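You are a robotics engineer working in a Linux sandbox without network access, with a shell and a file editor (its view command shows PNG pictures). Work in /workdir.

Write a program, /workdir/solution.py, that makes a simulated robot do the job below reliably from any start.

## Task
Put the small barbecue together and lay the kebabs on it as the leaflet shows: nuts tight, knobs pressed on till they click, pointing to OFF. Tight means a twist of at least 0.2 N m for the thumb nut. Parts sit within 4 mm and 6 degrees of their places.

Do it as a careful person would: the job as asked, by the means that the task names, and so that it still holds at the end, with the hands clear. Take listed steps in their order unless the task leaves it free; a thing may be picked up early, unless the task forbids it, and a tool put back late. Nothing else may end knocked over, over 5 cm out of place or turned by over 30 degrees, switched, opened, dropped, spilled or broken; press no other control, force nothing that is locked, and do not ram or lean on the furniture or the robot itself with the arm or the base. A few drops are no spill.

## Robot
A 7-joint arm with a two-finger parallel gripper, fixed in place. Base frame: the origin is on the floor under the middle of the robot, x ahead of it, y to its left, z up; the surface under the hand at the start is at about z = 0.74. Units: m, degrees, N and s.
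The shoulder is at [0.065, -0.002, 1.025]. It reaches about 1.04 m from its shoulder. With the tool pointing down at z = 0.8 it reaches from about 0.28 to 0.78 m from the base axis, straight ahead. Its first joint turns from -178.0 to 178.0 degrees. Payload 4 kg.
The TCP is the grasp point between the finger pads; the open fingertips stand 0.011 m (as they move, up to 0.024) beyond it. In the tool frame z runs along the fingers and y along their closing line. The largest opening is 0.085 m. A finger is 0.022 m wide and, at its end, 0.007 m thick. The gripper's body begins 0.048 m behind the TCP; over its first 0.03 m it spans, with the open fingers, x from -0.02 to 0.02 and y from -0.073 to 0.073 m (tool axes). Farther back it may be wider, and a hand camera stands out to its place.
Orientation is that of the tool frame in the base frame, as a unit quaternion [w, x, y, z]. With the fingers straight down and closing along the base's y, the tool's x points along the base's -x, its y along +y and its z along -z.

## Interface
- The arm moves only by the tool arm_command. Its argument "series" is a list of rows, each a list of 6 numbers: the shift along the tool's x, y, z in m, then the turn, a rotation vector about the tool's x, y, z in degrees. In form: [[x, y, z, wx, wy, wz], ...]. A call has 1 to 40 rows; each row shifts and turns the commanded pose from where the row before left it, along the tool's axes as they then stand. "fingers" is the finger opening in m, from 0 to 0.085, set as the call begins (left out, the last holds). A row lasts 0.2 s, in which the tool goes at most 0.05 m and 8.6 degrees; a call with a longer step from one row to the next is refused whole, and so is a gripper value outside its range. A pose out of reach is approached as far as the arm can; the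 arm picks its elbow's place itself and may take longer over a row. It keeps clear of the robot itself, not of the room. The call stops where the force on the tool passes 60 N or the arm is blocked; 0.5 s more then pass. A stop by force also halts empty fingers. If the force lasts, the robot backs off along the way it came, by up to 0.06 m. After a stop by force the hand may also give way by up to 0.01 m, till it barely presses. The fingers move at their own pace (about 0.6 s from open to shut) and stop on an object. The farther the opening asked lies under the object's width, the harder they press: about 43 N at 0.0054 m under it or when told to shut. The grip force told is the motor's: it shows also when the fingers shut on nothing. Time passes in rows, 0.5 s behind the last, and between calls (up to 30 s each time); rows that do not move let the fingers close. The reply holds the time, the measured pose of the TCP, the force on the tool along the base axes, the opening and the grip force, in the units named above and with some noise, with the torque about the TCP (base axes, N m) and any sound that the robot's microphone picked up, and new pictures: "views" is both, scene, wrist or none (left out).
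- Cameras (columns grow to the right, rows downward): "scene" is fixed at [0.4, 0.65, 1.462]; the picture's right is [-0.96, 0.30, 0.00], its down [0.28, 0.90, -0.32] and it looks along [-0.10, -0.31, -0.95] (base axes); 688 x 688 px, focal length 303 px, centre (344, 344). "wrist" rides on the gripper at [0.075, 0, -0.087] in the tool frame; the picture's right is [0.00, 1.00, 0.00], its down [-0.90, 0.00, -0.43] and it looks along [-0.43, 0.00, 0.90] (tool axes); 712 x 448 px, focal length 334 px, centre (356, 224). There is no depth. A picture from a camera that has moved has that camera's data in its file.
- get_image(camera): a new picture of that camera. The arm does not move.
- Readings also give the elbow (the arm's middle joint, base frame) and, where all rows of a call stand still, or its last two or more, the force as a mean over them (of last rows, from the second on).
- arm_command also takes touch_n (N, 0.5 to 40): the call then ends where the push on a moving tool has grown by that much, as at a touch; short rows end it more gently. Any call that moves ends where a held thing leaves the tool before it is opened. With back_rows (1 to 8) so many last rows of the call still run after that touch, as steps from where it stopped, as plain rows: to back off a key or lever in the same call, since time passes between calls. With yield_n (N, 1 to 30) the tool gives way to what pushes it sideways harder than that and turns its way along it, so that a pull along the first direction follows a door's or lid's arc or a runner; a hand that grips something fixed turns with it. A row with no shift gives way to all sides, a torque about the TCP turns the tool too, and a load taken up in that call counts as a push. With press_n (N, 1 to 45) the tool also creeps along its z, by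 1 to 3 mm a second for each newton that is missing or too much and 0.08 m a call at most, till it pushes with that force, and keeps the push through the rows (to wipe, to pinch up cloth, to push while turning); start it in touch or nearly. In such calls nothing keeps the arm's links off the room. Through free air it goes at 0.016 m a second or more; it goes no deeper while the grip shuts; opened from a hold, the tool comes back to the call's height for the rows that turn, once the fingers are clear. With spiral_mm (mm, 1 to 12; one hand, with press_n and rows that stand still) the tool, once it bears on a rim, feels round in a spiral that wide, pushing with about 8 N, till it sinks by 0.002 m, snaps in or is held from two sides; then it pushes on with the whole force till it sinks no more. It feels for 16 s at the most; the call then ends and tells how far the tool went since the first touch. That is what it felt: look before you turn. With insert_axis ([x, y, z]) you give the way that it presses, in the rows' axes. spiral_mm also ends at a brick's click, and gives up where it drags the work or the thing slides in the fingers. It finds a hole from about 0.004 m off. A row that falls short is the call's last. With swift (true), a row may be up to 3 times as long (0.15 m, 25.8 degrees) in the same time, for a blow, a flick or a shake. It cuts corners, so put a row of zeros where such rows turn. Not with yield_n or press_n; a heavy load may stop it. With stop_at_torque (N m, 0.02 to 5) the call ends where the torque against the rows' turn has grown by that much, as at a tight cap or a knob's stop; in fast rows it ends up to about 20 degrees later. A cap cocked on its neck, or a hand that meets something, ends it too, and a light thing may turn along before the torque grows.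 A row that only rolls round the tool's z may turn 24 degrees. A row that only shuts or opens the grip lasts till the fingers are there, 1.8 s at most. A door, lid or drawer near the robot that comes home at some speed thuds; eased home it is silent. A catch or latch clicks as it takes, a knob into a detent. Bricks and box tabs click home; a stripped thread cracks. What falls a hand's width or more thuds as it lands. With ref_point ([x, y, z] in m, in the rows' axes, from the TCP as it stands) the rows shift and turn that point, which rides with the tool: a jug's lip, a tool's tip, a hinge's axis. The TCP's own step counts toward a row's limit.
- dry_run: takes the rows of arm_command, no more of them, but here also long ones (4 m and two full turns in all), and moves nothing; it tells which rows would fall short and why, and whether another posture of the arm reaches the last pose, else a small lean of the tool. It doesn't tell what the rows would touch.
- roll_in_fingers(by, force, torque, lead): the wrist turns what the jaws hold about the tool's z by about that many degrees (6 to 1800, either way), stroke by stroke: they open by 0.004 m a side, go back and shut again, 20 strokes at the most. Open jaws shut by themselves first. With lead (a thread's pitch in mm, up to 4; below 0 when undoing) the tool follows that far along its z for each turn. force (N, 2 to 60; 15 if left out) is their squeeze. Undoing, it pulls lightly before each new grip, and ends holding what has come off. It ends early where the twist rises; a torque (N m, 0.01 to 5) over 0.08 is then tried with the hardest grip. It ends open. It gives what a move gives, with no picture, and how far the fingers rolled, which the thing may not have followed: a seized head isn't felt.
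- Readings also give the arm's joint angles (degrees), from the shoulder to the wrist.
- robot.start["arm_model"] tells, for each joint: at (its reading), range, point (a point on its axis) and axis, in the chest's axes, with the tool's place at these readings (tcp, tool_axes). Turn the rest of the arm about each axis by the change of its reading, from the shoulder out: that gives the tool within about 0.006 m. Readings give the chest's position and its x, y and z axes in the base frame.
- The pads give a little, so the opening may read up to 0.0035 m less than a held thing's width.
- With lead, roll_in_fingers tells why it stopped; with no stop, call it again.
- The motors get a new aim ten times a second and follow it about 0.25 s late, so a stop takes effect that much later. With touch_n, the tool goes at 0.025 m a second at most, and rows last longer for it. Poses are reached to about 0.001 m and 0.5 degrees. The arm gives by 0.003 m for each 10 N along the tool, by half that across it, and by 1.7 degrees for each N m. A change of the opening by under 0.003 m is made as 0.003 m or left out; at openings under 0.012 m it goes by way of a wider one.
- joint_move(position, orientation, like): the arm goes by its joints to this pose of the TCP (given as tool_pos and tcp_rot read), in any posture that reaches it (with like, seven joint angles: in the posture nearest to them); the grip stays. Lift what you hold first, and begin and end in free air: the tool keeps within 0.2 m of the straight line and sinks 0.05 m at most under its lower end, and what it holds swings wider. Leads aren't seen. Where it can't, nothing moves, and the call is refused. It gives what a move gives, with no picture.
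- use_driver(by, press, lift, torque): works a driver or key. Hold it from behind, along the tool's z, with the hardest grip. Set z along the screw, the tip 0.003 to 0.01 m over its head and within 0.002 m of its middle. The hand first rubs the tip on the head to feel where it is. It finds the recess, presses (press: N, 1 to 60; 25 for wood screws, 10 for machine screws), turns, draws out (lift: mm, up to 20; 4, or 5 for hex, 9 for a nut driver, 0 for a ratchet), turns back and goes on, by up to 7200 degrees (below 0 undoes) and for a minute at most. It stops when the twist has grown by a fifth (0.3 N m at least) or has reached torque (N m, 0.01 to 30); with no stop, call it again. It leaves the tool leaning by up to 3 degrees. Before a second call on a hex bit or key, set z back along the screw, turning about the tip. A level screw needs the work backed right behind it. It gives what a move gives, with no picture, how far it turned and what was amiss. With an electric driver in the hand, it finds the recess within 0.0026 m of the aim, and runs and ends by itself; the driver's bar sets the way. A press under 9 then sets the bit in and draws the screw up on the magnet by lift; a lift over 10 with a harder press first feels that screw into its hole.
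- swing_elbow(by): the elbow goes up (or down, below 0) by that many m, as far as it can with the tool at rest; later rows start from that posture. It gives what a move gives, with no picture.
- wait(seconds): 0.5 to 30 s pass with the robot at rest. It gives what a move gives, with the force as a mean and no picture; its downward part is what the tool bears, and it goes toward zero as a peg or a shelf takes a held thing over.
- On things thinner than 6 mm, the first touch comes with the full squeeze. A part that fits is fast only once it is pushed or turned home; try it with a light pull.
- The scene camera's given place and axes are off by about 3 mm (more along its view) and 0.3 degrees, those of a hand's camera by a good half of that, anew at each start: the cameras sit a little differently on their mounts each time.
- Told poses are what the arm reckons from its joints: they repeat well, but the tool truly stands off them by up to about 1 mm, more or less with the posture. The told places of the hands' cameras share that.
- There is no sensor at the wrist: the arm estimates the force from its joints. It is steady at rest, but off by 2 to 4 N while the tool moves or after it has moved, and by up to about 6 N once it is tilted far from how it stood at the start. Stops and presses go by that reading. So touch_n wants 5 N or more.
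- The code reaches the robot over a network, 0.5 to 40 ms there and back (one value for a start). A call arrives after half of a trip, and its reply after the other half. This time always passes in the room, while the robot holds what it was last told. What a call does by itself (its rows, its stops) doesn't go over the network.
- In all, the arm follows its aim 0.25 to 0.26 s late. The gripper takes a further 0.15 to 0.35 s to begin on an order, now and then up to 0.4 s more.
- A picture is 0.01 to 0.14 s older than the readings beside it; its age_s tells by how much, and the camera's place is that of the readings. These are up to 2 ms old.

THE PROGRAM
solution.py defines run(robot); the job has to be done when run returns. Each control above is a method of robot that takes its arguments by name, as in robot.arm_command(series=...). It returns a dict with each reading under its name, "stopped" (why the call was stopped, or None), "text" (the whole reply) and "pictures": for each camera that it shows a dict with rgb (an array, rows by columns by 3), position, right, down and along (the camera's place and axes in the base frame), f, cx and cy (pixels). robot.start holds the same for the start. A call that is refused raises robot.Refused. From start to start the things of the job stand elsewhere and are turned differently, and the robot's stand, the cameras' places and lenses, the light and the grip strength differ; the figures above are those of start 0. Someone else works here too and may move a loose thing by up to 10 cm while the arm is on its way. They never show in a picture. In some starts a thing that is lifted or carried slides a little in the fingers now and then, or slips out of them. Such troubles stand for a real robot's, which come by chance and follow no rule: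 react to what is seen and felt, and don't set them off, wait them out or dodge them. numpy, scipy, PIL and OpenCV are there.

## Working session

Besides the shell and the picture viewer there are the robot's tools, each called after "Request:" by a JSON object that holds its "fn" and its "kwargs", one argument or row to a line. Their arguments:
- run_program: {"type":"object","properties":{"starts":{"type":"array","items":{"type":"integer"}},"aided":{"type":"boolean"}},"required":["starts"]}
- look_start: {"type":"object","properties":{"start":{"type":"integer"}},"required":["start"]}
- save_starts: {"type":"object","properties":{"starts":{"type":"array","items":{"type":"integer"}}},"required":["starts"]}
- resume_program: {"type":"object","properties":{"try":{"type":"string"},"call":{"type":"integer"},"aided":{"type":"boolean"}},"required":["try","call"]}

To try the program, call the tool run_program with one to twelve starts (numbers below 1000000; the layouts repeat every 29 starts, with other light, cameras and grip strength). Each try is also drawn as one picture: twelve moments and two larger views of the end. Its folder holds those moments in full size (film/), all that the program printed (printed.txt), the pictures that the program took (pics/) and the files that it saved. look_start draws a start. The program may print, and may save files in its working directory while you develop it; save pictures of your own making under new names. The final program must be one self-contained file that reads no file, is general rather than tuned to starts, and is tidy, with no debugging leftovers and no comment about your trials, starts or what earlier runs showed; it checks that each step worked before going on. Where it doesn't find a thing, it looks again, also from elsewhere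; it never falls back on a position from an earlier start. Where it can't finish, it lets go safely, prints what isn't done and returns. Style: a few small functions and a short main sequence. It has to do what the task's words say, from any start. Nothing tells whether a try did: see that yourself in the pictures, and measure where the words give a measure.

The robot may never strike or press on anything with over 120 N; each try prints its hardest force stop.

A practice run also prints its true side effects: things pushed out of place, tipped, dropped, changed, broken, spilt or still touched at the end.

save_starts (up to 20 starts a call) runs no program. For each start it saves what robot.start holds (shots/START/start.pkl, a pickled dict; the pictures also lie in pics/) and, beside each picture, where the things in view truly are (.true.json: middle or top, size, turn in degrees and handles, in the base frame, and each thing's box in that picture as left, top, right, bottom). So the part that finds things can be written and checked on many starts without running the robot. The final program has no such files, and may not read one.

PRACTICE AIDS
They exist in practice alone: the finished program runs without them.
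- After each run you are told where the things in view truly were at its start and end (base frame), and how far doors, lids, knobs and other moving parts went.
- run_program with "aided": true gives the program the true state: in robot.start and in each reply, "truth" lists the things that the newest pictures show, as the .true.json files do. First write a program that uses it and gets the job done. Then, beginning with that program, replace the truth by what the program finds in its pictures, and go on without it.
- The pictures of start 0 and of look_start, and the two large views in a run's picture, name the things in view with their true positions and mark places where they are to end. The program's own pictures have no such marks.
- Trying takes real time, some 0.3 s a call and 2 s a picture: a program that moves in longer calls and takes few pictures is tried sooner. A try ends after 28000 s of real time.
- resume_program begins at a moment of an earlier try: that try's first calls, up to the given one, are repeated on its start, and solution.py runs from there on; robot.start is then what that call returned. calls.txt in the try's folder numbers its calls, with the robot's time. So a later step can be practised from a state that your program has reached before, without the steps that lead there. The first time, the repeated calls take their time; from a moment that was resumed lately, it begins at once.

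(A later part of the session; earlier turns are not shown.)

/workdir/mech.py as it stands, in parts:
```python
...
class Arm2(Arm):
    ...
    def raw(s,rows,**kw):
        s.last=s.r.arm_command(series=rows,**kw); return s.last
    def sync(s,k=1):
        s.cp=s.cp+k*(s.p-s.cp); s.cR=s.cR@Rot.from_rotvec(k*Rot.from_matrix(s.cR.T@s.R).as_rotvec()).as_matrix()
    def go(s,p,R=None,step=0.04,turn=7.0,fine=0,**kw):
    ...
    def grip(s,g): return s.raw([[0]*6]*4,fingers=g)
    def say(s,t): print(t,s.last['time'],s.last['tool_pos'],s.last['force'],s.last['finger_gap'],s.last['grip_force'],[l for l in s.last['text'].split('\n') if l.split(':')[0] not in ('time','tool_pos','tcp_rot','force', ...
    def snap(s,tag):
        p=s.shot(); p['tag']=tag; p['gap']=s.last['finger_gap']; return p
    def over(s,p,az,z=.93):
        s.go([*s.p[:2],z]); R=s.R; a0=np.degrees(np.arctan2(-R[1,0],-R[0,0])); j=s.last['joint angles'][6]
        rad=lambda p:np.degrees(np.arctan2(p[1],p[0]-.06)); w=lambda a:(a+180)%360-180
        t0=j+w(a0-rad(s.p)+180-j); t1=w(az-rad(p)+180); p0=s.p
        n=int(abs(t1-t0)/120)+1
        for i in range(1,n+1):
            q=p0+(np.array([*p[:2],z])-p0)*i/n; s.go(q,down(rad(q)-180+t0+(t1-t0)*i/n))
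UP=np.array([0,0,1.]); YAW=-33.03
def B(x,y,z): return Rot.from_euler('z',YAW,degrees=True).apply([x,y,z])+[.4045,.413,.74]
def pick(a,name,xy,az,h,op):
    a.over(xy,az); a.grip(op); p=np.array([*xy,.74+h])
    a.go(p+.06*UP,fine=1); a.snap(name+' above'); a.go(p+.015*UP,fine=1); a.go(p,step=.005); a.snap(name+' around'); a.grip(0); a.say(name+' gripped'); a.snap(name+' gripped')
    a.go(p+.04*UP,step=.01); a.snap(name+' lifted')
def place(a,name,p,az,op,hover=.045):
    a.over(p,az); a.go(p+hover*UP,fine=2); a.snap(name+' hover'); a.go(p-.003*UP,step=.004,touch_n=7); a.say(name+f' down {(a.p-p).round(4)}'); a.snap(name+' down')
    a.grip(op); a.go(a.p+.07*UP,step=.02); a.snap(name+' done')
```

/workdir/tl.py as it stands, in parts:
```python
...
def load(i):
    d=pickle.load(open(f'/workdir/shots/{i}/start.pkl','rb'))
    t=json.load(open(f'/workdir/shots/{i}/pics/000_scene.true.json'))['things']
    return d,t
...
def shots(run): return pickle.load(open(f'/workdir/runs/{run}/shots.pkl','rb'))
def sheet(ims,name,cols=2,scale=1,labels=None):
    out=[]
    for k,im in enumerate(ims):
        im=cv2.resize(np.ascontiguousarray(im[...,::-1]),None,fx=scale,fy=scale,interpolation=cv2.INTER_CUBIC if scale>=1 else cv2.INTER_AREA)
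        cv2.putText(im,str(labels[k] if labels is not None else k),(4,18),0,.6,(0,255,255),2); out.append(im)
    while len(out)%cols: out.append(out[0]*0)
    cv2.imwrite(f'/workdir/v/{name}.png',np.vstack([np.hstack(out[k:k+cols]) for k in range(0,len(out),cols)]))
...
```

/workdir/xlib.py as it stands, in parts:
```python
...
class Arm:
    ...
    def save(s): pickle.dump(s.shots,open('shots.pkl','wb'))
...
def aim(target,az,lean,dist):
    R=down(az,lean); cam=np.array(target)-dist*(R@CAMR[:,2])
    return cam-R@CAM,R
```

View /workdir/v/a.png

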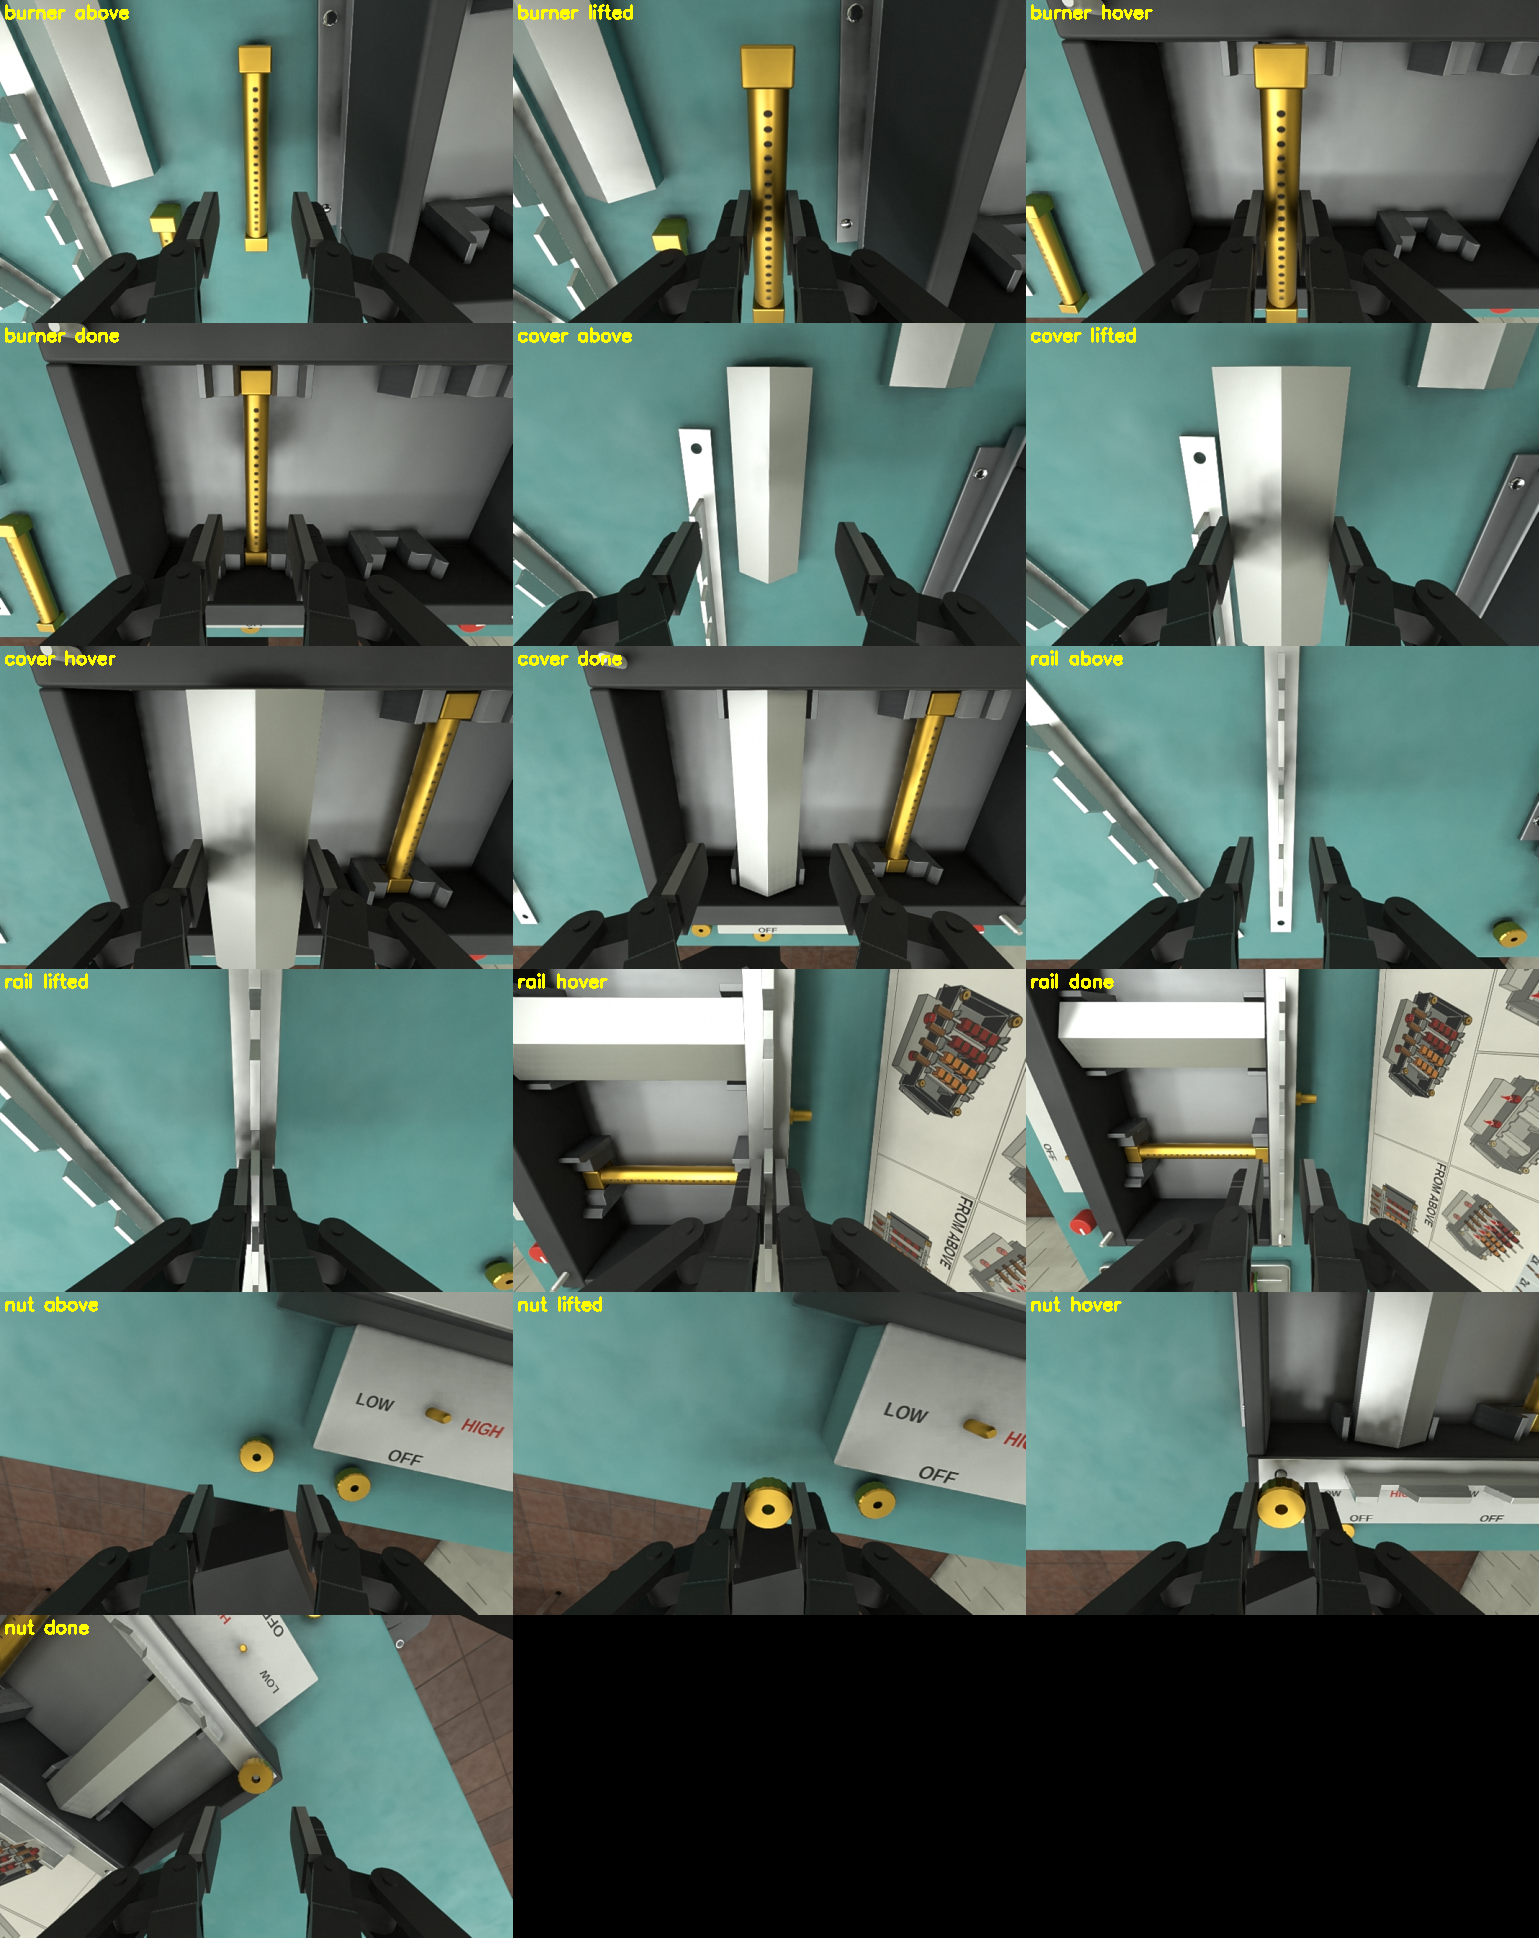

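```bash
cd /workdir; cat > solution.py <<'E'
import sys,time; sys.path.insert(0,'/workdir')
from mech import *
def run(robot):
    a=Arm2(robot); t0=time.time()
    def tr(n): print([(t['centre'],t['yaw'],t['tilt']) for t in a.shots[-1]['truth'] if n in t['name']])
    try:
        pick(a,'knob',(.464,.139),65-90,.027,.05); tr('knob')
        p=B(-.062,-.138,.054+.027); a.over(p,YAW-90); a.go(p+.006*UP,fine=2); a.snap('knob hover')
        a.go(p-.02*UP,step=.002,touch_n=6); a.say('touch'); a.snap('knob touch'); tr('knob')
        for f in (10,20,30,40):
            a.raw([[0]*6]*5,press_n=f); a.say(f'press {f}'); a.snap('knob pressed'); tr('knob')
            if 'click' in a.last['text']: break
        a.sync(); a.go(a.p+.008*UP,step=.001,touch_n=6); a.say('pull')
        a.grip(.045); a.sync(); a.go(a.p+.06*UP); a.snap('knob done'); tr('knob')
        print('real',time.time()-t0)
        d=np.array([np.cos(np.radians(58)),np.sin(np.radians(58))])
        pick(a,'kebab',np.array([.653,.19])-.092*d,-122,.032,.035); tr('kebab')
        place(a,'kebab',B(-.075,-.126,.104+.0015+.016),YAW-90,.032,.03); tr('kebab')
        a.go(*aim(B(0,-.03,.1),YAW-90,-20,.25)); a.snap('top')
        a.go(*aim(B(-.075,-.13,.1),YAW,20,.2)); a.snap('side')
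        print('real',time.time()-t0)
    finally: a.save()
E
```

```text
(no output)
```

Request:
{"fn": "resume_program", "kwargs": {
  "try": "runs/007_start0",
  "call": 150,
  "aided": true
}}

```text
start 0: the program ran to its end; ended at 420 s after 63 calls; force stops 0; side effects: sg kebab1 broken; picture: runs/008_start0/film.png
truly, at the start (base frame, m): burner tube middle [0.206, 0.519, 0.75], turned 141.0 degrees; flame cover middle [0.164, 0.64, 0.754], turned -33.0 degrees; burner tube middle [0.072, 0.47, 0.75], turned -38.0 degrees; flame cover middle [0.327, 0.713, 0.754], turned -33.0 degrees; skewer rail middle [-0.057, 0.62, 0.755], turned -97.0 degrees; skewer rail middle [0.058, 0.577, 0.755], turned 56.0 degrees; lamb kebab middle [0.741, 0.135, 0.756], turned -32.0 degrees; lamb kebab middle [0.653, 0.19, 0.756], turned -32.0 degrees; chicken kebab middle [0.785, 0.107, 0.756], turned -32.0 degrees; chicken kebab middle [0.697, 0.162, 0.756], turned -32.0 degrees; gas knob middle [0.464, 0.139, 0.75], turned 65.0 degrees; gas knob middle [0.562, 0.192, 0.75], turned 38.0 degrees; thumb nut middle [0.17, 0.327, 0.748], turned 79.0 degrees; thumb nut middle [0.233, 0.275, 0.748], turned -122.0 degrees; thumb nut middle [0.654, 0.421, 0.748], turned -16.0 degrees
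truly, at the end (base frame, m): flame cover middle [0.352, 0.448, 0.804], turned -33.0 degrees; burner tube middle [0.457, 0.379, 0.776], turned -33.0 degrees; flame cover middle [0.327, 0.713, 0.754], turned -33.0 degrees; skewer rail middle [0.353, 0.336, 0.84], turned -33.0 degrees; skewer rail middle [0.456, 0.491, 0.84], turned 147.0 degrees; lamb kebab middle [0.741, 0.135, 0.756], turned -32.0 degrees; lamb kebab middle [0.322, 0.425, 0.844], turned -33.0 degrees; chicken kebab middle [0.785, 0.107, 0.756], turned -32.0 degrees; chicken kebab middle [0.697, 0.162, 0.756], turned -32.0 degrees; gas knob middle [0.277, 0.331, 0.795], turned -19.0 degrees; gas knob middle [0.562, 0.192, 0.75], turned 38.0 degrees; thumb nut middle [0.238, 0.41, 0.837], turned 65.0 degrees; thumb nut middle [0.481, 0.206, 0.748], turned -89.0 degrees; thumb nut middle [0.233, 0.275, 0.748], turned -122.0 degrees; thumb nut middle [0.654, 0.421, 0.748], turned -16.0 degrees
knob gripped 365.8 [0.4641, 0.1389, 0.7672] [-1.5, 0.2, 0.3] 0.032 42.1 []
[([0.465, 0.139, 0.79], 65.0, 0), ([0.562, 0.192, 0.75], 38.0, 0)]
STOP stopped in row 10: the force on the tool changed by as much as was asked; the commanded pose now lies on the row's line, as far along as the tool got
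touch 378.2 [0.2773, 0.3311, 0.8108] [-1.2, -0.4, 0.1] 0.0316 41.5 ["stopped in row 10: the force on the tool changed by as much as was asked; the commanded pose now lies on the row's line, as far along as the tool got"]
[([0.277, 0.331, 0.795], -23.0, 0), ([0.562, 0.192, 0.75], 38.0, 0)]
press 10 379.7 [0.2778, 0.3318, 0.8107] [-2.3, -2.2, 8.8] 0.0316 41.0 []
[([0.277, 0.331, 0.795], -23.0, 0), ([0.562, 0.192, 0.75], 38.0, 0)]
press 20 381.2 [0.2774, 0.3313, 0.8097] [-3.0, -4.0, 19.9] 0.0316 41.2 ['heard: snap']
[([0.277, 0.331, 0.793], -23.0, 0), ([0.562, 0.192, 0.75], 38.0, 0)]
press 30 382.8 [0.2778, 0.3319, 0.8059] [-3.9, -4.8, 26.6] 0.0316 40.5 []
[([0.277, 0.331, 0.793], -20.0, 0), ([0.562, 0.192, 0.75], 38.0, 0)]
press 40 384.4 [0.2777, 0.3325, 0.8036] [-7.0, -7.3, 40.6] 0.0316 39.4 []
[([0.277, 0.331, 0.793], -19.0, 0), ([0.562, 0.192, 0.75], 38.0, 0)]
STOP stopped in row 2: the force on the tool changed by as much as was asked; the commanded pose now lies on the row's line, as far along as the tool got
pull 385.2 [0.2778, 0.3319, 0.8049] [0.0, 1.9, 1.1] 0.0316 39.2 ['heard: pop', "stopped in row 2: the force on the tool changed by as much as was asked; the commanded pose now lies on the row's line, as far along as the tool got"]
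[([0.277, 0.331, 0.795], -19.0, 0), ([0.562, 0.192, 0.75], 38.0, 0)]
real 83.32829070091248
kebab gripped 401.2 [0.6044, 0.112, 0.772] [-1.2, 0.1, -1.4] 0.0148 42.6 []
[([0.741, 0.135, 0.756], -32.0, 0), ([0.653, 0.189, 0.796], -32.0, 0), ([0.785, 0.107, 0.756], -32.0, 0), ([0.697, 0.162, 0.756], -32.0, 0)]
kebab down [ 0.0001  0.0002 -0.0013] 411.4 [0.273, 0.3484, 0.8602] [0.0, 0.6, 2.2] 0.0148 43.1 []
[([0.741, 0.135, 0.756], -32.0, 0), ([0.322, 0.425, 0.844], -33.0, 0), ([0.785, 0.107, 0.756], -32.0, 0), ([0.697, 0.162, 0.756], -32.0, 0)]
real 143.91437029838562
```

```bash
cd /workdir; python3 -c "
from tl import *
s=shots('008_start0')
for i,p in enumerate(s): print(i,p['tag'],np.degrees(np.arctan2(-p['tool_R'][1,0],-p['tool_R'][0,0])).round(1),[(t['centre'],t['yaw']) for t in p['truth'] if 'knob' in t['name']][:1])
k=[0,3,4,5,9,10,11,14,15,17,18,19]
sheet([s[i]['rgb'] for i in k],'a',3,.72,labels=[s[i]['tag'] for i in k])
"
```

```text
0 knob above -25.0 [([0.464, 0.139, 0.75], 65.0)]
1 knob around -25.0 [([0.464, 0.139, 0.75], 65.0)]
2 knob gripped -25.0 [([0.464, 0.139, 0.751], 65.0)]
3 knob lifted -25.0 [([0.465, 0.139, 0.79], 65.0)]
4 knob hover -123.1 [([0.277, 0.331, 0.811], -23.0)]
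5 knob touch -123.1 [([0.277, 0.331, 0.795], -23.0)]
6 knob pressed -123.1 [([0.277, 0.331, 0.795], -23.0)]
7 knob pressed -123.2 [([0.277, 0.331, 0.793], -23.0)]
8 knob pressed -123.2 [([0.277, 0.331, 0.793], -20.0)]
9 knob pressed -123.2 [([0.277, 0.331, 0.793], -19.0)]
10 knob done -123.2 [([0.277, 0.331, 0.795], -19.0)]
11 kebab above -122.1 [([0.277, 0.331, 0.795], -19.0)]
12 kebab around -122.1 [([0.277, 0.331, 0.795], -19.0)]
13 kebab gripped -122.1 [([0.277, 0.331, 0.795], -19.0)]
14 kebab lifted -122.1 [([0.277, 0.331, 0.795], -19.0)]
15 kebab hover -122.8 [([0.277, 0.331, 0.795], -19.0)]
16 kebab down -122.8 [([0.277, 0.331, 0.795], -19.0)]
17 kebab done -122.8 [([0.277, 0.331, 0.795], -19.0)]
18 top -122.9 [([0.277, 0.331, 0.795], -19.0)]
19 side -33.2 [([0.277, 0.331, 0.795], -19.0)]
```

View /workdir/v/a.png

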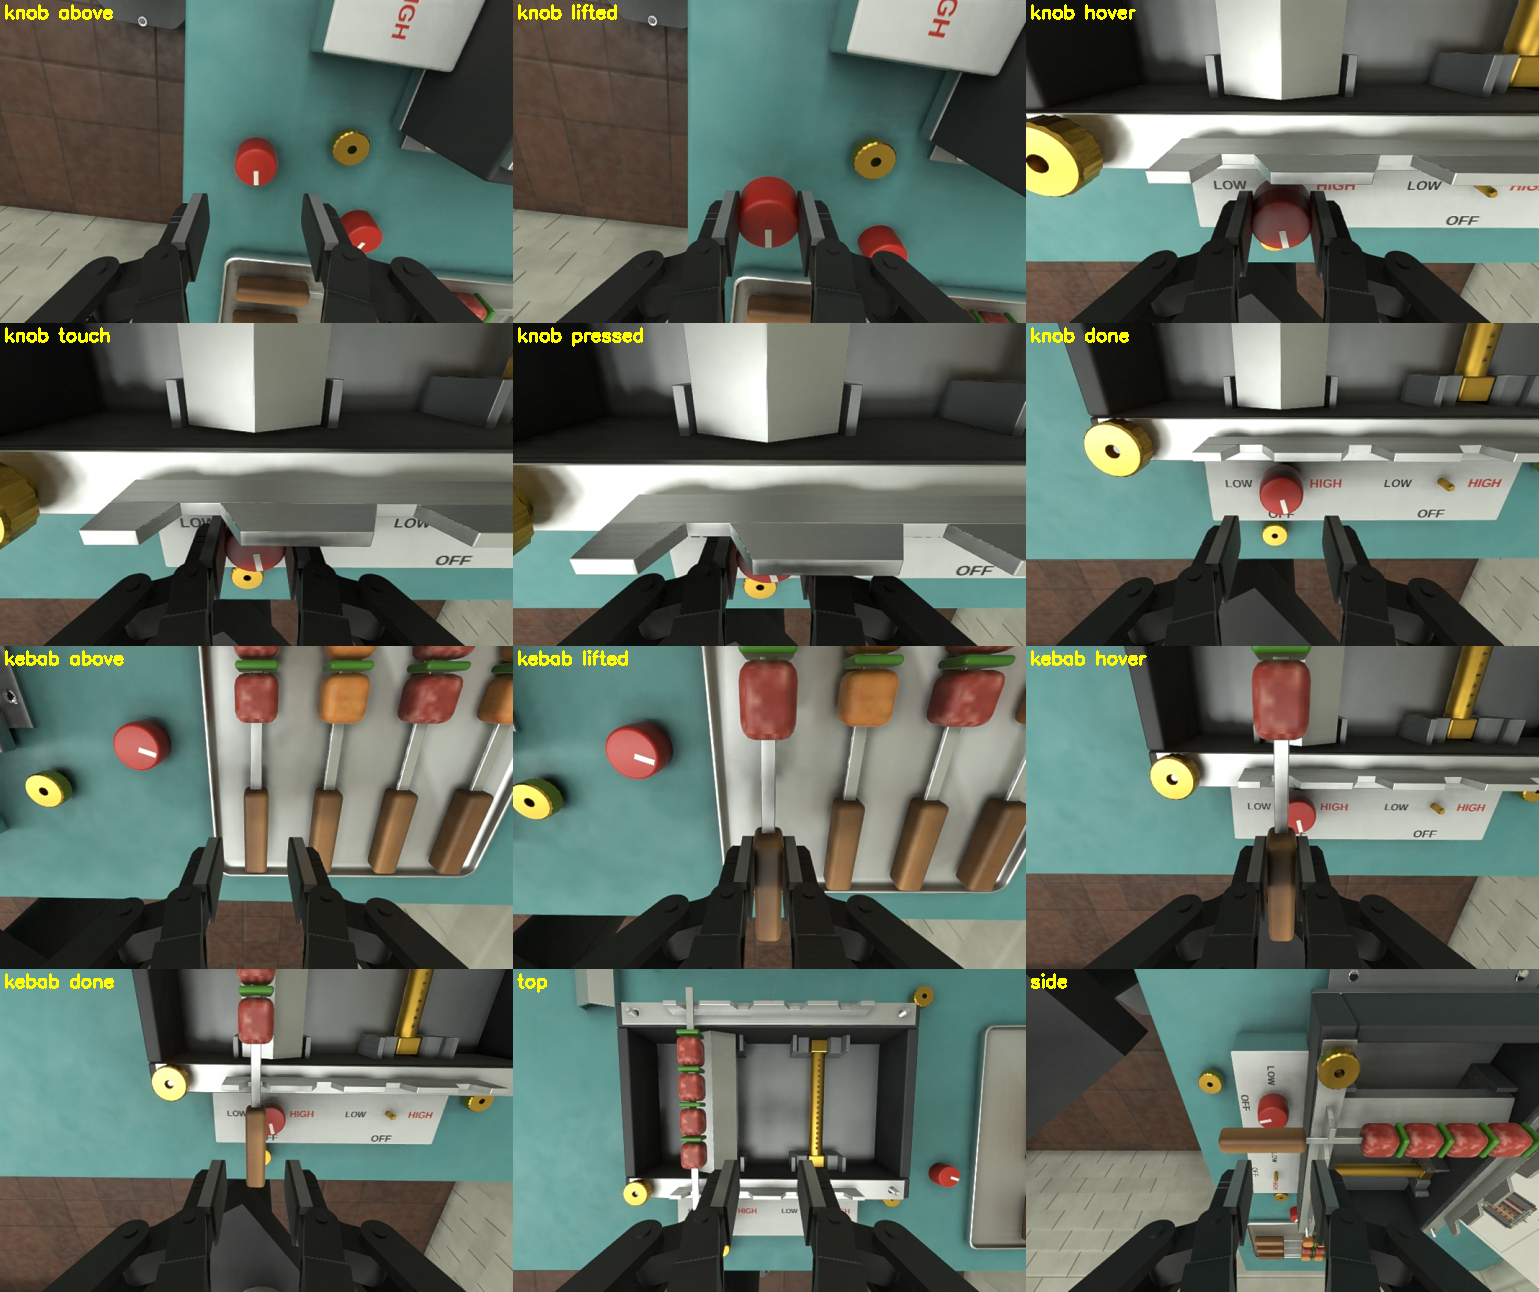

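```bash
cd /workdir; cat > solution.py <<'E'
import sys,time; sys.path.insert(0,'/workdir')
from mech import *
def run(robot):
    a=Arm2(robot); t0=time.time()
    K=[t for t in robot.start['truth'] if 'kebab' in t['name']]
    K.sort(key=lambda t:t['centre'][0]*np.cos(np.radians(t['yaw']))+t['centre'][1]*np.sin(np.radians(t['yaw'])))
    for k,g in zip(K,(.0150,.0138,.012,0)):
        y=k['yaw']; d=np.array([-np.sin(np.radians(y)),np.cos(np.radians(y))])
        p=np.array([*(np.array(k['centre'][:2])-.092*d),.772])
        a.over(p,y-90,.85 if k is not K[0] else 1.); a.grip(.035); a.go(p+.02*UP); a.go(p,step=.005); a.grip(g); a.say(f'{k["name"]} ask {g}')
        a.go(p+.03*UP,step=.01); a.say('up'); 
        if g>.013: print([(t['centre'],t['tilt']) for t in a.snap('k')['truth'] if 'kebab' in t['name']])
        a.go(p+.0005*UP,step=.005); a.grip(.035)
    a.go(p+.08*UP)
    print('real',time.time()-t0,'sim',a.last['time'],t0%10000)
E
```

```text
(no output)
```

Request:
{"fn": "run_program", "kwargs": {
  "starts": [0,3,5,9],
  "aided": true
}}

```text
start 0: the program ran to its end; ended at 59 s after 39 calls; force stops 0; side effects: sg kebab2 broken; picture: runs/009_start0/film.png
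truly, at the start (base frame, m): burner tube middle [0.206, 0.519, 0.75], turned 141.0 degrees; flame cover middle [0.164, 0.64, 0.754], turned -33.0 degrees; burner tube middle [0.072, 0.47, 0.75], turned -38.0 degrees; flame cover middle [0.327, 0.713, 0.754], turned -33.0 degrees; skewer rail middle [-0.057, 0.62, 0.755], turned -97.0 degrees; skewer rail middle [0.058, 0.577, 0.755], turned 56.0 degrees; lamb kebab middle [0.741, 0.135, 0.756], turned -32.0 degrees; lamb kebab middle [0.653, 0.19, 0.756], turned -32.0 degrees; chicken kebab middle [0.785, 0.107, 0.756], turned -32.0 degrees; chicken kebab middle [0.697, 0.162, 0.756], turned -32.0 degrees; gas knob middle [0.464, 0.139, 0.75], turned 65.0 degrees; gas knob middle [0.562, 0.192, 0.75], turned 38.0 degrees; thumb nut middle [0.17, 0.327, 0.748], turned 79.0 degrees; thumb nut middle [0.233, 0.275, 0.748], turned -122.0 degrees; thumb nut middle [0.654, 0.421, 0.748], turned -16.0 degrees
truly, at the end (base frame, m): burner tube middle [0.206, 0.519, 0.75], turned 141.0 degrees; flame cover middle [0.164, 0.64, 0.754], turned -33.0 degrees; burner tube middle [0.072, 0.47, 0.75], turned -38.0 degrees; flame cover middle [0.327, 0.713, 0.754], turned -33.0 degrees; skewer rail middle [-0.057, 0.62, 0.755], turned -97.0 degrees; skewer rail middle [0.058, 0.577, 0.755], turned 56.0 degrees; lamb kebab middle [0.741, 0.135, 0.756], turned -32.0 degrees; lamb kebab middle [0.653, 0.19, 0.756], turned -32.0 degrees; chicken kebab middle [0.784, 0.106, 0.756], turned -32.0 degrees; chicken kebab middle [0.697, 0.162, 0.756], turned -32.0 degrees; gas knob middle [0.464, 0.139, 0.75], turned 65.0 degrees; gas knob middle [0.562, 0.192, 0.75], turned 38.0 degrees; thumb nut middle [0.17, 0.327, 0.748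], turned 79.0 degrees; thumb nut middle [0.233, 0.275, 0.748], turned -122.0 degrees; thumb nut middle [0.654, 0.421, 0.748], turned -16.0 degrees; kebab tray middle [0.719, 0.149, 0.746], turned -32.0 degrees
lamb kebab ask 0.015 12.9 [0.6039, 0.1122, 0.7722] [-0.1, -1.0, 0.2] 0.0168 14.8 []
up 14.4 [0.6044, 0.1114, 0.8022] [-1.8, -0.7, -3.6] 0.0168 15.1 []
[([0.741, 0.135, 0.756], 0), ([0.653, 0.19, 0.786], 0), ([0.785, 0.107, 0.756], 0), ([0.697, 0.162, 0.756], 0)]
chicken kebab ask 0.0138 26.4 [0.6485, 0.0838, 0.772] [0.6, -0.3, -1.3] 0.0168 22.0 []
up 27.9 [0.6479, 0.0839, 0.802] [-0.9, -1.5, -4.8] 0.0168 21.5 []
[([0.741, 0.135, 0.756], 0), ([0.653, 0.19, 0.756], 0), ([0.785, 0.107, 0.756], 0), ([0.696, 0.163, 0.786], 0), ([0.719, 0.149, 0.746], 0)]
lamb kebab ask 0.012 39.9 [0.6924, 0.0565, 0.772] [0.9, 0.0, 0.3] 0.0163 24.7 []
up 41.5 [0.692, 0.0572, 0.8023] [-0.4, -0.4, -3.3] 0.0163 24.4 []
chicken kebab ask 0 53.2 [0.7363, 0.0295, 0.7725] [-1.6, -0.8, -1.3] 0.0136 43.1 []
up 54.6 [0.7366, 0.0286, 0.8021] [-0.8, 0.1, -2.2] 0.0136 43.0 []
real 92.96451210975647 sim 59.3 9598.262823343277

start 3: the program ran to its end; ended at 60 s after 39 calls; force stops 0; side effects: none; picture: runs/009_start3/film.png
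truly, at the start (base frame, m): burner tube middle [0.057, 0.541, 0.75], turned -35.0 degrees; flame cover middle [0.208, 0.68, 0.754], turned -42.0 degrees; burner tube middle [0.095, 0.506, 0.75], turned -46.0 degrees; flame cover middle [0.344, 0.687, 0.754], turned 128.0 degrees; skewer rail middle [0.081, 0.693, 0.755], turned -122.0 degrees; skewer rail middle [-0.019, 0.796, 0.755], turned 44.0 degrees; lamb kebab middle [0.663, 0.088, 0.756], turned -60.0 degrees; lamb kebab middle [0.611, 0.177, 0.756], turned -60.0 degrees; chicken kebab middle [0.69, 0.043, 0.756], turned -60.0 degrees; chicken kebab middle [0.637, 0.132, 0.756], turned -60.0 degrees; gas knob middle [0.379, 0.168, 0.75], turned 174.0 degrees; gas knob middle [0.291, 0.2, 0.75], turned -151.0 degrees; thumb nut middle [0.171, 0.317, 0.748], turned 178.0 degrees; thumb nut middle [0.133, 0.421, 0.748], turned -127.0 degrees; thumb nut middle [0.6, 0.402, 0.748], turned -148.0 degrees; thumb nut middle [0.481, 0.214, 0.748], turned -141.0 degrees
truly, at the end (base frame, m): burner tube middle [0.057, 0.541, 0.75], turned -35.0 degrees; flame cover middle [0.208, 0.68, 0.754], turned -42.0 degrees; burner tube middle [0.095, 0.506, 0.75], turned -46.0 degrees; flame cover middle [0.344, 0.687, 0.754], turned 128.0 degrees; skewer rail middle [0.081, 0.693, 0.755], turned -122.0 degrees; skewer rail middle [-0.019, 0.796, 0.755], turned 44.0 degrees; lamb kebab middle [0.663, 0.088, 0.756], turned -60.0 degrees; lamb kebab middle [0.611, 0.178, 0.756], turned -60.0 degrees; chicken kebab middle [0.69, 0.043, 0.756], turned -60.0 degrees; chicken kebab middle [0.638, 0.133, 0.756], turned -60.0 degrees; gas knob middle [0.379, 0.168, 0.75], turned 174.0 degrees; gas knob middle [0.291,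 0.2, 0.75], turned -151.0 degrees; thumb nut middle [0.171, 0.317, 0.748], turned 178.0 degrees; thumb nut middle [0.133, 0.421, 0.748], turned -127.0 degrees; thumb nut middle [0.6, 0.402, 0.748], turned -148.0 degrees; kebab tray middle [0.65, 0.11, 0.746], turned -60.0 degrees
lamb kebab ask 0.015 14.0 [0.5313, 0.1308, 0.7716] [-0.3, 0.2, 0.8] 0.0171 9.5 []
up 15.6 [0.5314, 0.1312, 0.802] [-0.9, 0.9, 0.0] 0.0171 9.9 []
[([0.663, 0.088, 0.756], 0), ([0.611, 0.178, 0.786], 0), ([0.69, 0.043, 0.756], 0), ([0.637, 0.132, 0.756], 0)]
chicken kebab ask 0.0138 27.3 [0.557, 0.086, 0.7726] [-0.8, 2.1, -1.0] 0.0171 14.1 []
up 28.6 [0.5574, 0.086, 0.8025] [-1.0, -0.6, -1.3] 0.0171 13.9 []
[([0.663, 0.088, 0.756], 0), ([0.611, 0.178, 0.756], 0), ([0.69, 0.043, 0.756], 0), ([0.638, 0.132, 0.786], 0)]
lamb kebab ask 0.012 40.4 [0.5837, 0.0422, 0.7717] [0.6, 0.8, 0.1] 0.0168 21.6 []
up 41.9 [0.5833, 0.0421, 0.8018] [-0.9, 0.6, -0.1] 0.0168 21.1 []
chicken kebab ask 0 53.6 [0.6098, -0.0029, 0.7716] [-0.2, -0.3, 1.9] 0.0165 37.3 []
up 55.1 [0.6112, -0.0035, 0.8017] [-0.5, 0.9, -1.0] 0.0165 36.8 []
real 92.12677049636841 sim 59.9 9600.961385011673

start 5: the program ran to its end; ended at 62 s after 40 calls; force stops 0; side effects: none; picture: runs/009_start5/film.png
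truly, at the start (base frame, m): burner tube middle [0.173, 0.545, 0.75], turned -71.0 degrees; flame cover middle [0.357, 0.652, 0.754], turned -62.0 degrees; burner tube middle [0.216, 0.478, 0.75], turned -56.0 degrees; flame cover middle [0.397, 0.584, 0.754], turned -64.0 degrees; skewer rail middle [0.222, 0.82, 0.755], turned 46.0 degrees; skewer rail middle [0.304, 0.703, 0.755], turned 24.0 degrees; lamb kebab middle [0.698, -0.054, 0.756], turned -58.0 degrees; lamb kebab middle [0.643, 0.035, 0.756], turned -58.0 degrees; chicken kebab middle [0.725, -0.098, 0.756], turned -58.0 degrees; chicken kebab middle [0.67, -0.009, 0.756], turned -58.0 degrees; gas knob middle [0.401, 0.104, 0.75], turned 156.0 degrees; gas knob middle [0.571, 0.092, 0.75], turned -48.0 degrees; thumb nut middle [0.232, 0.392, 0.748], turned 83.0 degrees; thumb nut middle [0.262, 0.31, 0.748], turned -85.0 degrees; thumb nut middle [0.616, 0.198, 0.748], turned -121.0 degrees; thumb nut middle [0.665, 0.302, 0.748], turned -118.0 degrees
truly, at the end (base frame, m): burner tube middle [0.173, 0.545, 0.75], turned -71.0 degrees; flame cover middle [0.357, 0.652, 0.754], turned -62.0 degrees; burner tube middle [0.216, 0.478, 0.75], turned -56.0 degrees; flame cover middle [0.397, 0.584, 0.754], turned -64.0 degrees; skewer rail middle [0.222, 0.82, 0.755], turned 46.0 degrees; skewer rail middle [0.304, 0.703, 0.755], turned 24.0 degrees; lamb kebab middle [0.699, -0.054, 0.756], turned -58.0 degrees; lamb kebab middle [0.643, 0.035, 0.756], turned -58.0 degrees; chicken kebab middle [0.724, -0.099, 0.756], turned -58.0 degrees; chicken kebab middle [0.67, -0.01, 0.756], turned -58.0 degrees; gas knob middle [0.401, 0.104, 0.75], turned 156.0 degrees; gas knob middle [0.571, 0.092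, 0.75], turned -48.0 degrees; thumb nut middle [0.232, 0.392, 0.748], turned 83.0 degrees; thumb nut middle [0.262, 0.31, 0.748], turned -85.0 degrees; thumb nut middle [0.665, 0.302, 0.748], turned -118.0 degrees; kebab tray middle [0.684, -0.031, 0.746], turned -58.0 degrees
lamb kebab ask 0.015 14.8 [0.5651, -0.0141, 0.7718] [1.1, 0.3, -1.0] 0.0172 15.5 []
up 16.3 [0.5652, -0.0142, 0.8021] [0.1, 1.6, -1.2] 0.0172 15.5 []
[([0.698, -0.054, 0.756], 0), ([0.643, 0.035, 0.786], 0), ([0.725, -0.098, 0.756], 0), ([0.67, -0.009, 0.756], 0), ([0.684, -0.031, 0.746], 0)]
chicken kebab ask 0.0138 28.2 [0.5922, -0.0581, 0.7725] [0.6, -0.3, 1.2] 0.0172 23.5 []
up 29.8 [0.5917, -0.0579, 0.8023] [-1.2, 2.2, -3.0] 0.0172 23.4 []
[([0.698, -0.054, 0.756], 0), ([0.643, 0.035, 0.756], 0), ([0.725, -0.098, 0.756], 0), ([0.67, -0.009, 0.786], 0), ([0.684, -0.031, 0.746], 0)]
lamb kebab ask 0.012 41.9 [0.6201, -0.1028, 0.7718] [-0.4, 0.9, 1.1] 0.0168 27.1 []
up 43.5 [0.6198, -0.1026, 0.8019] [1.0, -0.3, -3.4] 0.0168 26.5 []
chicken kebab ask 0 55.1 [0.6475, -0.1463, 0.7719] [0.4, 0.9, 2.2] 0.0156 45.0 []
up 56.7 [0.6468, -0.1461, 0.8018] [-1.0, 0.4, -1.8] 0.0156 45.2 []
real 94.02100014686584 sim 61.5 9600.421879529953

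start 9: the program ran to its end; ended at 59 s after 39 calls; force stops 0; side effects: none; picture: runs/009_start9/film.png
truly, at the start (base frame, m): burner tube middle [0.063, 0.563, 0.75], turned 155.0 degrees; flame cover middle [0.289, 0.568, 0.754], turned -48.0 degrees; burner tube middle [0.197, 0.402, 0.75], turned -58.0 degrees; flame cover middle [0.403, 0.546, 0.754], turned -64.0 degrees; skewer rail middle [0.052, 0.671, 0.755], turned 39.0 degrees; skewer rail middle [0.183, 0.563, 0.755], turned 43.0 degrees; lamb kebab middle [0.711, -0.047, 0.756], turned -25.0 degrees; lamb kebab middle [0.617, -0.003, 0.756], turned -25.0 degrees; chicken kebab middle [0.758, -0.07, 0.756], turned -25.0 degrees; chicken kebab middle [0.664, -0.025, 0.756], turned -25.0 degrees; gas knob middle [0.433, 0.023, 0.75], turned -28.0 degrees; gas knob middle [0.37, 0.09, 0.75], turned 26.0 degrees; thumb nut middle [0.135, 0.431, 0.748], turned -169.0 degrees; thumb nut middle [0.291, 0.156, 0.748], turned 37.0 degrees; thumb nut middle [0.707, 0.279, 0.748], turned -113.0 degrees; thumb nut middle [0.646, 0.306, 0.748], turned 111.0 degrees
truly, at the end (base frame, m): burner tube middle [0.063, 0.563, 0.75], turned 155.0 degrees; flame cover middle [0.289, 0.568, 0.754], turned -48.0 degrees; burner tube middle [0.197, 0.402, 0.75], turned -58.0 degrees; flame cover middle [0.403, 0.546, 0.754], turned -64.0 degrees; skewer rail middle [0.052, 0.671, 0.755], turned 39.0 degrees; skewer rail middle [0.183, 0.563, 0.755], turned 43.0 degrees; lamb kebab middle [0.71, -0.048, 0.756], turned -25.0 degrees; lamb kebab middle [0.617, -0.003, 0.756], turned -25.0 degrees; chicken kebab middle [0.758, -0.07, 0.756], turned -25.0 degrees; chicken kebab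 middle [0.664, -0.025, 0.756], turned -25.0 degrees; gas knob middle [0.433, 0.023, 0.75], turned -28.0 degrees; gas knob middle [0.37, 0.09, 0.75], turned 26.0 degrees; thumb nut middle [0.135, 0.431, 0.748], turned -169.0 degrees; thumb nut middle [0.291, 0.156, 0.748], turned 37.0 degrees; thumb nut middle [0.707, 0.279, 0.748], turned -113.0 degrees; thumb nut middle [0.646, 0.306, 0.748], turned 111.0 degrees
lamb kebab ask 0.015 12.8 [0.5785, -0.086, 0.772] [1.8, -2.5, 0.9] 0.0172 9.5 []
up 14.3 [0.5777, -0.0868, 0.8021] [1.5, 0.1, -2.6] 0.0172 10.6 []
[([0.711, -0.047, 0.756], 0), ([0.616, -0.003, 0.786], 1), ([0.758, -0.07, 0.756], 0), ([0.664, -0.025, 0.756], 0)]
chicken kebab ask 0.0138 25.9 [0.6256, -0.1085, 0.772] [1.2, -1.4, -0.6] 0.0172 14.2 []
up 27.4 [0.6251, -0.1079, 0.8023] [0.5, -2.5, -3.0] 0.0172 14.2 []
[([0.711, -0.047, 0.756], 0), ([0.617, -0.003, 0.756], 0), ([0.758, -0.07, 0.756], 0), ([0.664, -0.024, 0.786], 0)]
lamb kebab ask 0.012 39.4 [0.6721, -0.1303, 0.7721] [1.5, 0.4, -1.9] 0.0169 21.7 []
up 40.9 [0.6717, -0.1303, 0.8019] [2.6, -1.6, -0.2] 0.0169 22.0 []
chicken kebab ask 0 52.7 [0.7194, -0.1531, 0.7727] [0.4, -0.2, 0.3] 0.0151 37.7 []
up 54.0 [0.719, -0.1542, 0.8015] [1.3, -0.9, -3.6] 0.0148 38.0 []
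real 89.33184003829956 sim 58.8 9600.866179943085
```

```bash
cd /workdir
python3 -c "
from tl import *
from scipy.spatial.transform import Rotation as Rot
ims=[];M=[]
for i in range(29):
    d,t=load(i); w=d['pictures']['wrist']; ims.append(w['rgb'])
    q=d['tcp_rot']; R=Rot.from_quat([*q[1:],q[0]]).as_matrix()
    M.append([*(R.T@(np.array(w['position'])-d['tool_pos'])),*(R.T@w['along'])])
    o=[]
    for p in d['pictures'].values():
        a=p['rgb'].reshape(-1,3).astype(float); m=(a[:,1]>1.2*a[:,0])&(a[:,2]>1.12*a[:,0])&(a[:,1]>50); c=np.median(a[m],0); o+=[int(c[1]),round(c[0]/c[1],2),round(c[2]/c[1],2)]
    print(i,*o,end=' | ')
print(np.mean(M,0).round(5),np.std(M,0).round(5))
sheet(ims[1:],'a',4,.52,labels=range(1,30))
"
```

```text
0 120 0.62 0.95 150 0.63 0.95 | 1 109 0.63 0.92 133 0.65 0.89 | 2 97 0.64 0.91 110 0.65 0.91 | 3 124 0.65 0.97 116 0.66 0.95 | 4 136 0.65 0.95 151 0.66 0.95 | 5 113 0.61 0.96 101 0.61 0.98 | 6 105 0.63 0.97 117 0.62 0.96 | 7 134 0.65 0.88 127 0.67 0.87 | 8 125 0.65 0.94 113 0.69 0.88 | 9 127 0.65 0.91 167 0.66 0.92 | 10 112 0.65 0.94 129 0.63 0.95 | 11 123 0.67 0.92 128 0.66 0.91 | 12 104 0.67 0.9 110 0.65 0.95 | 13 116 0.64 0.93 120 0.68 0.9 | 14 96 0.67 0.88 98 0.64 0.94 | 15 131 0.67 0.94 130 0.65 0.92 | 16 118 0.67 0.92 105 0.62 0.9 | 17 131 0.6 0.95 122 0.62 0.91 | 18 144 0.64 0.91 129 0.64 0.9 | 19 118 0.67 0.87 103 0.65 0.91 | 20 129 0.64 0.93 129 0.6 0.93 | 21 135 0.64 0.88 150 0.66 0.88 | 22 97 0.64 0.93 125 0.65 0.96 | 23 114 0.66 0.93 126 0.66 0.9 | 24 100 0.66 0.9 123 0.64 0.94 | 25 141 0.63 0.99 115 0.64 0.97 | 26 123 0.62 0.98 124 0.61 0.99 | 27 103 0.63 0.9 102 0.64 0.9 | 28 125 0.62 0.94 118 0.65 0.92 | [ 7.5470e-02  2.5000e-04 -8.8150e-02 -4.3036e-01 -8.0000e-05  9.0266e-01] [0.00018 0.00014 0.00012 0.00096 0.00093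 0.00047]
```

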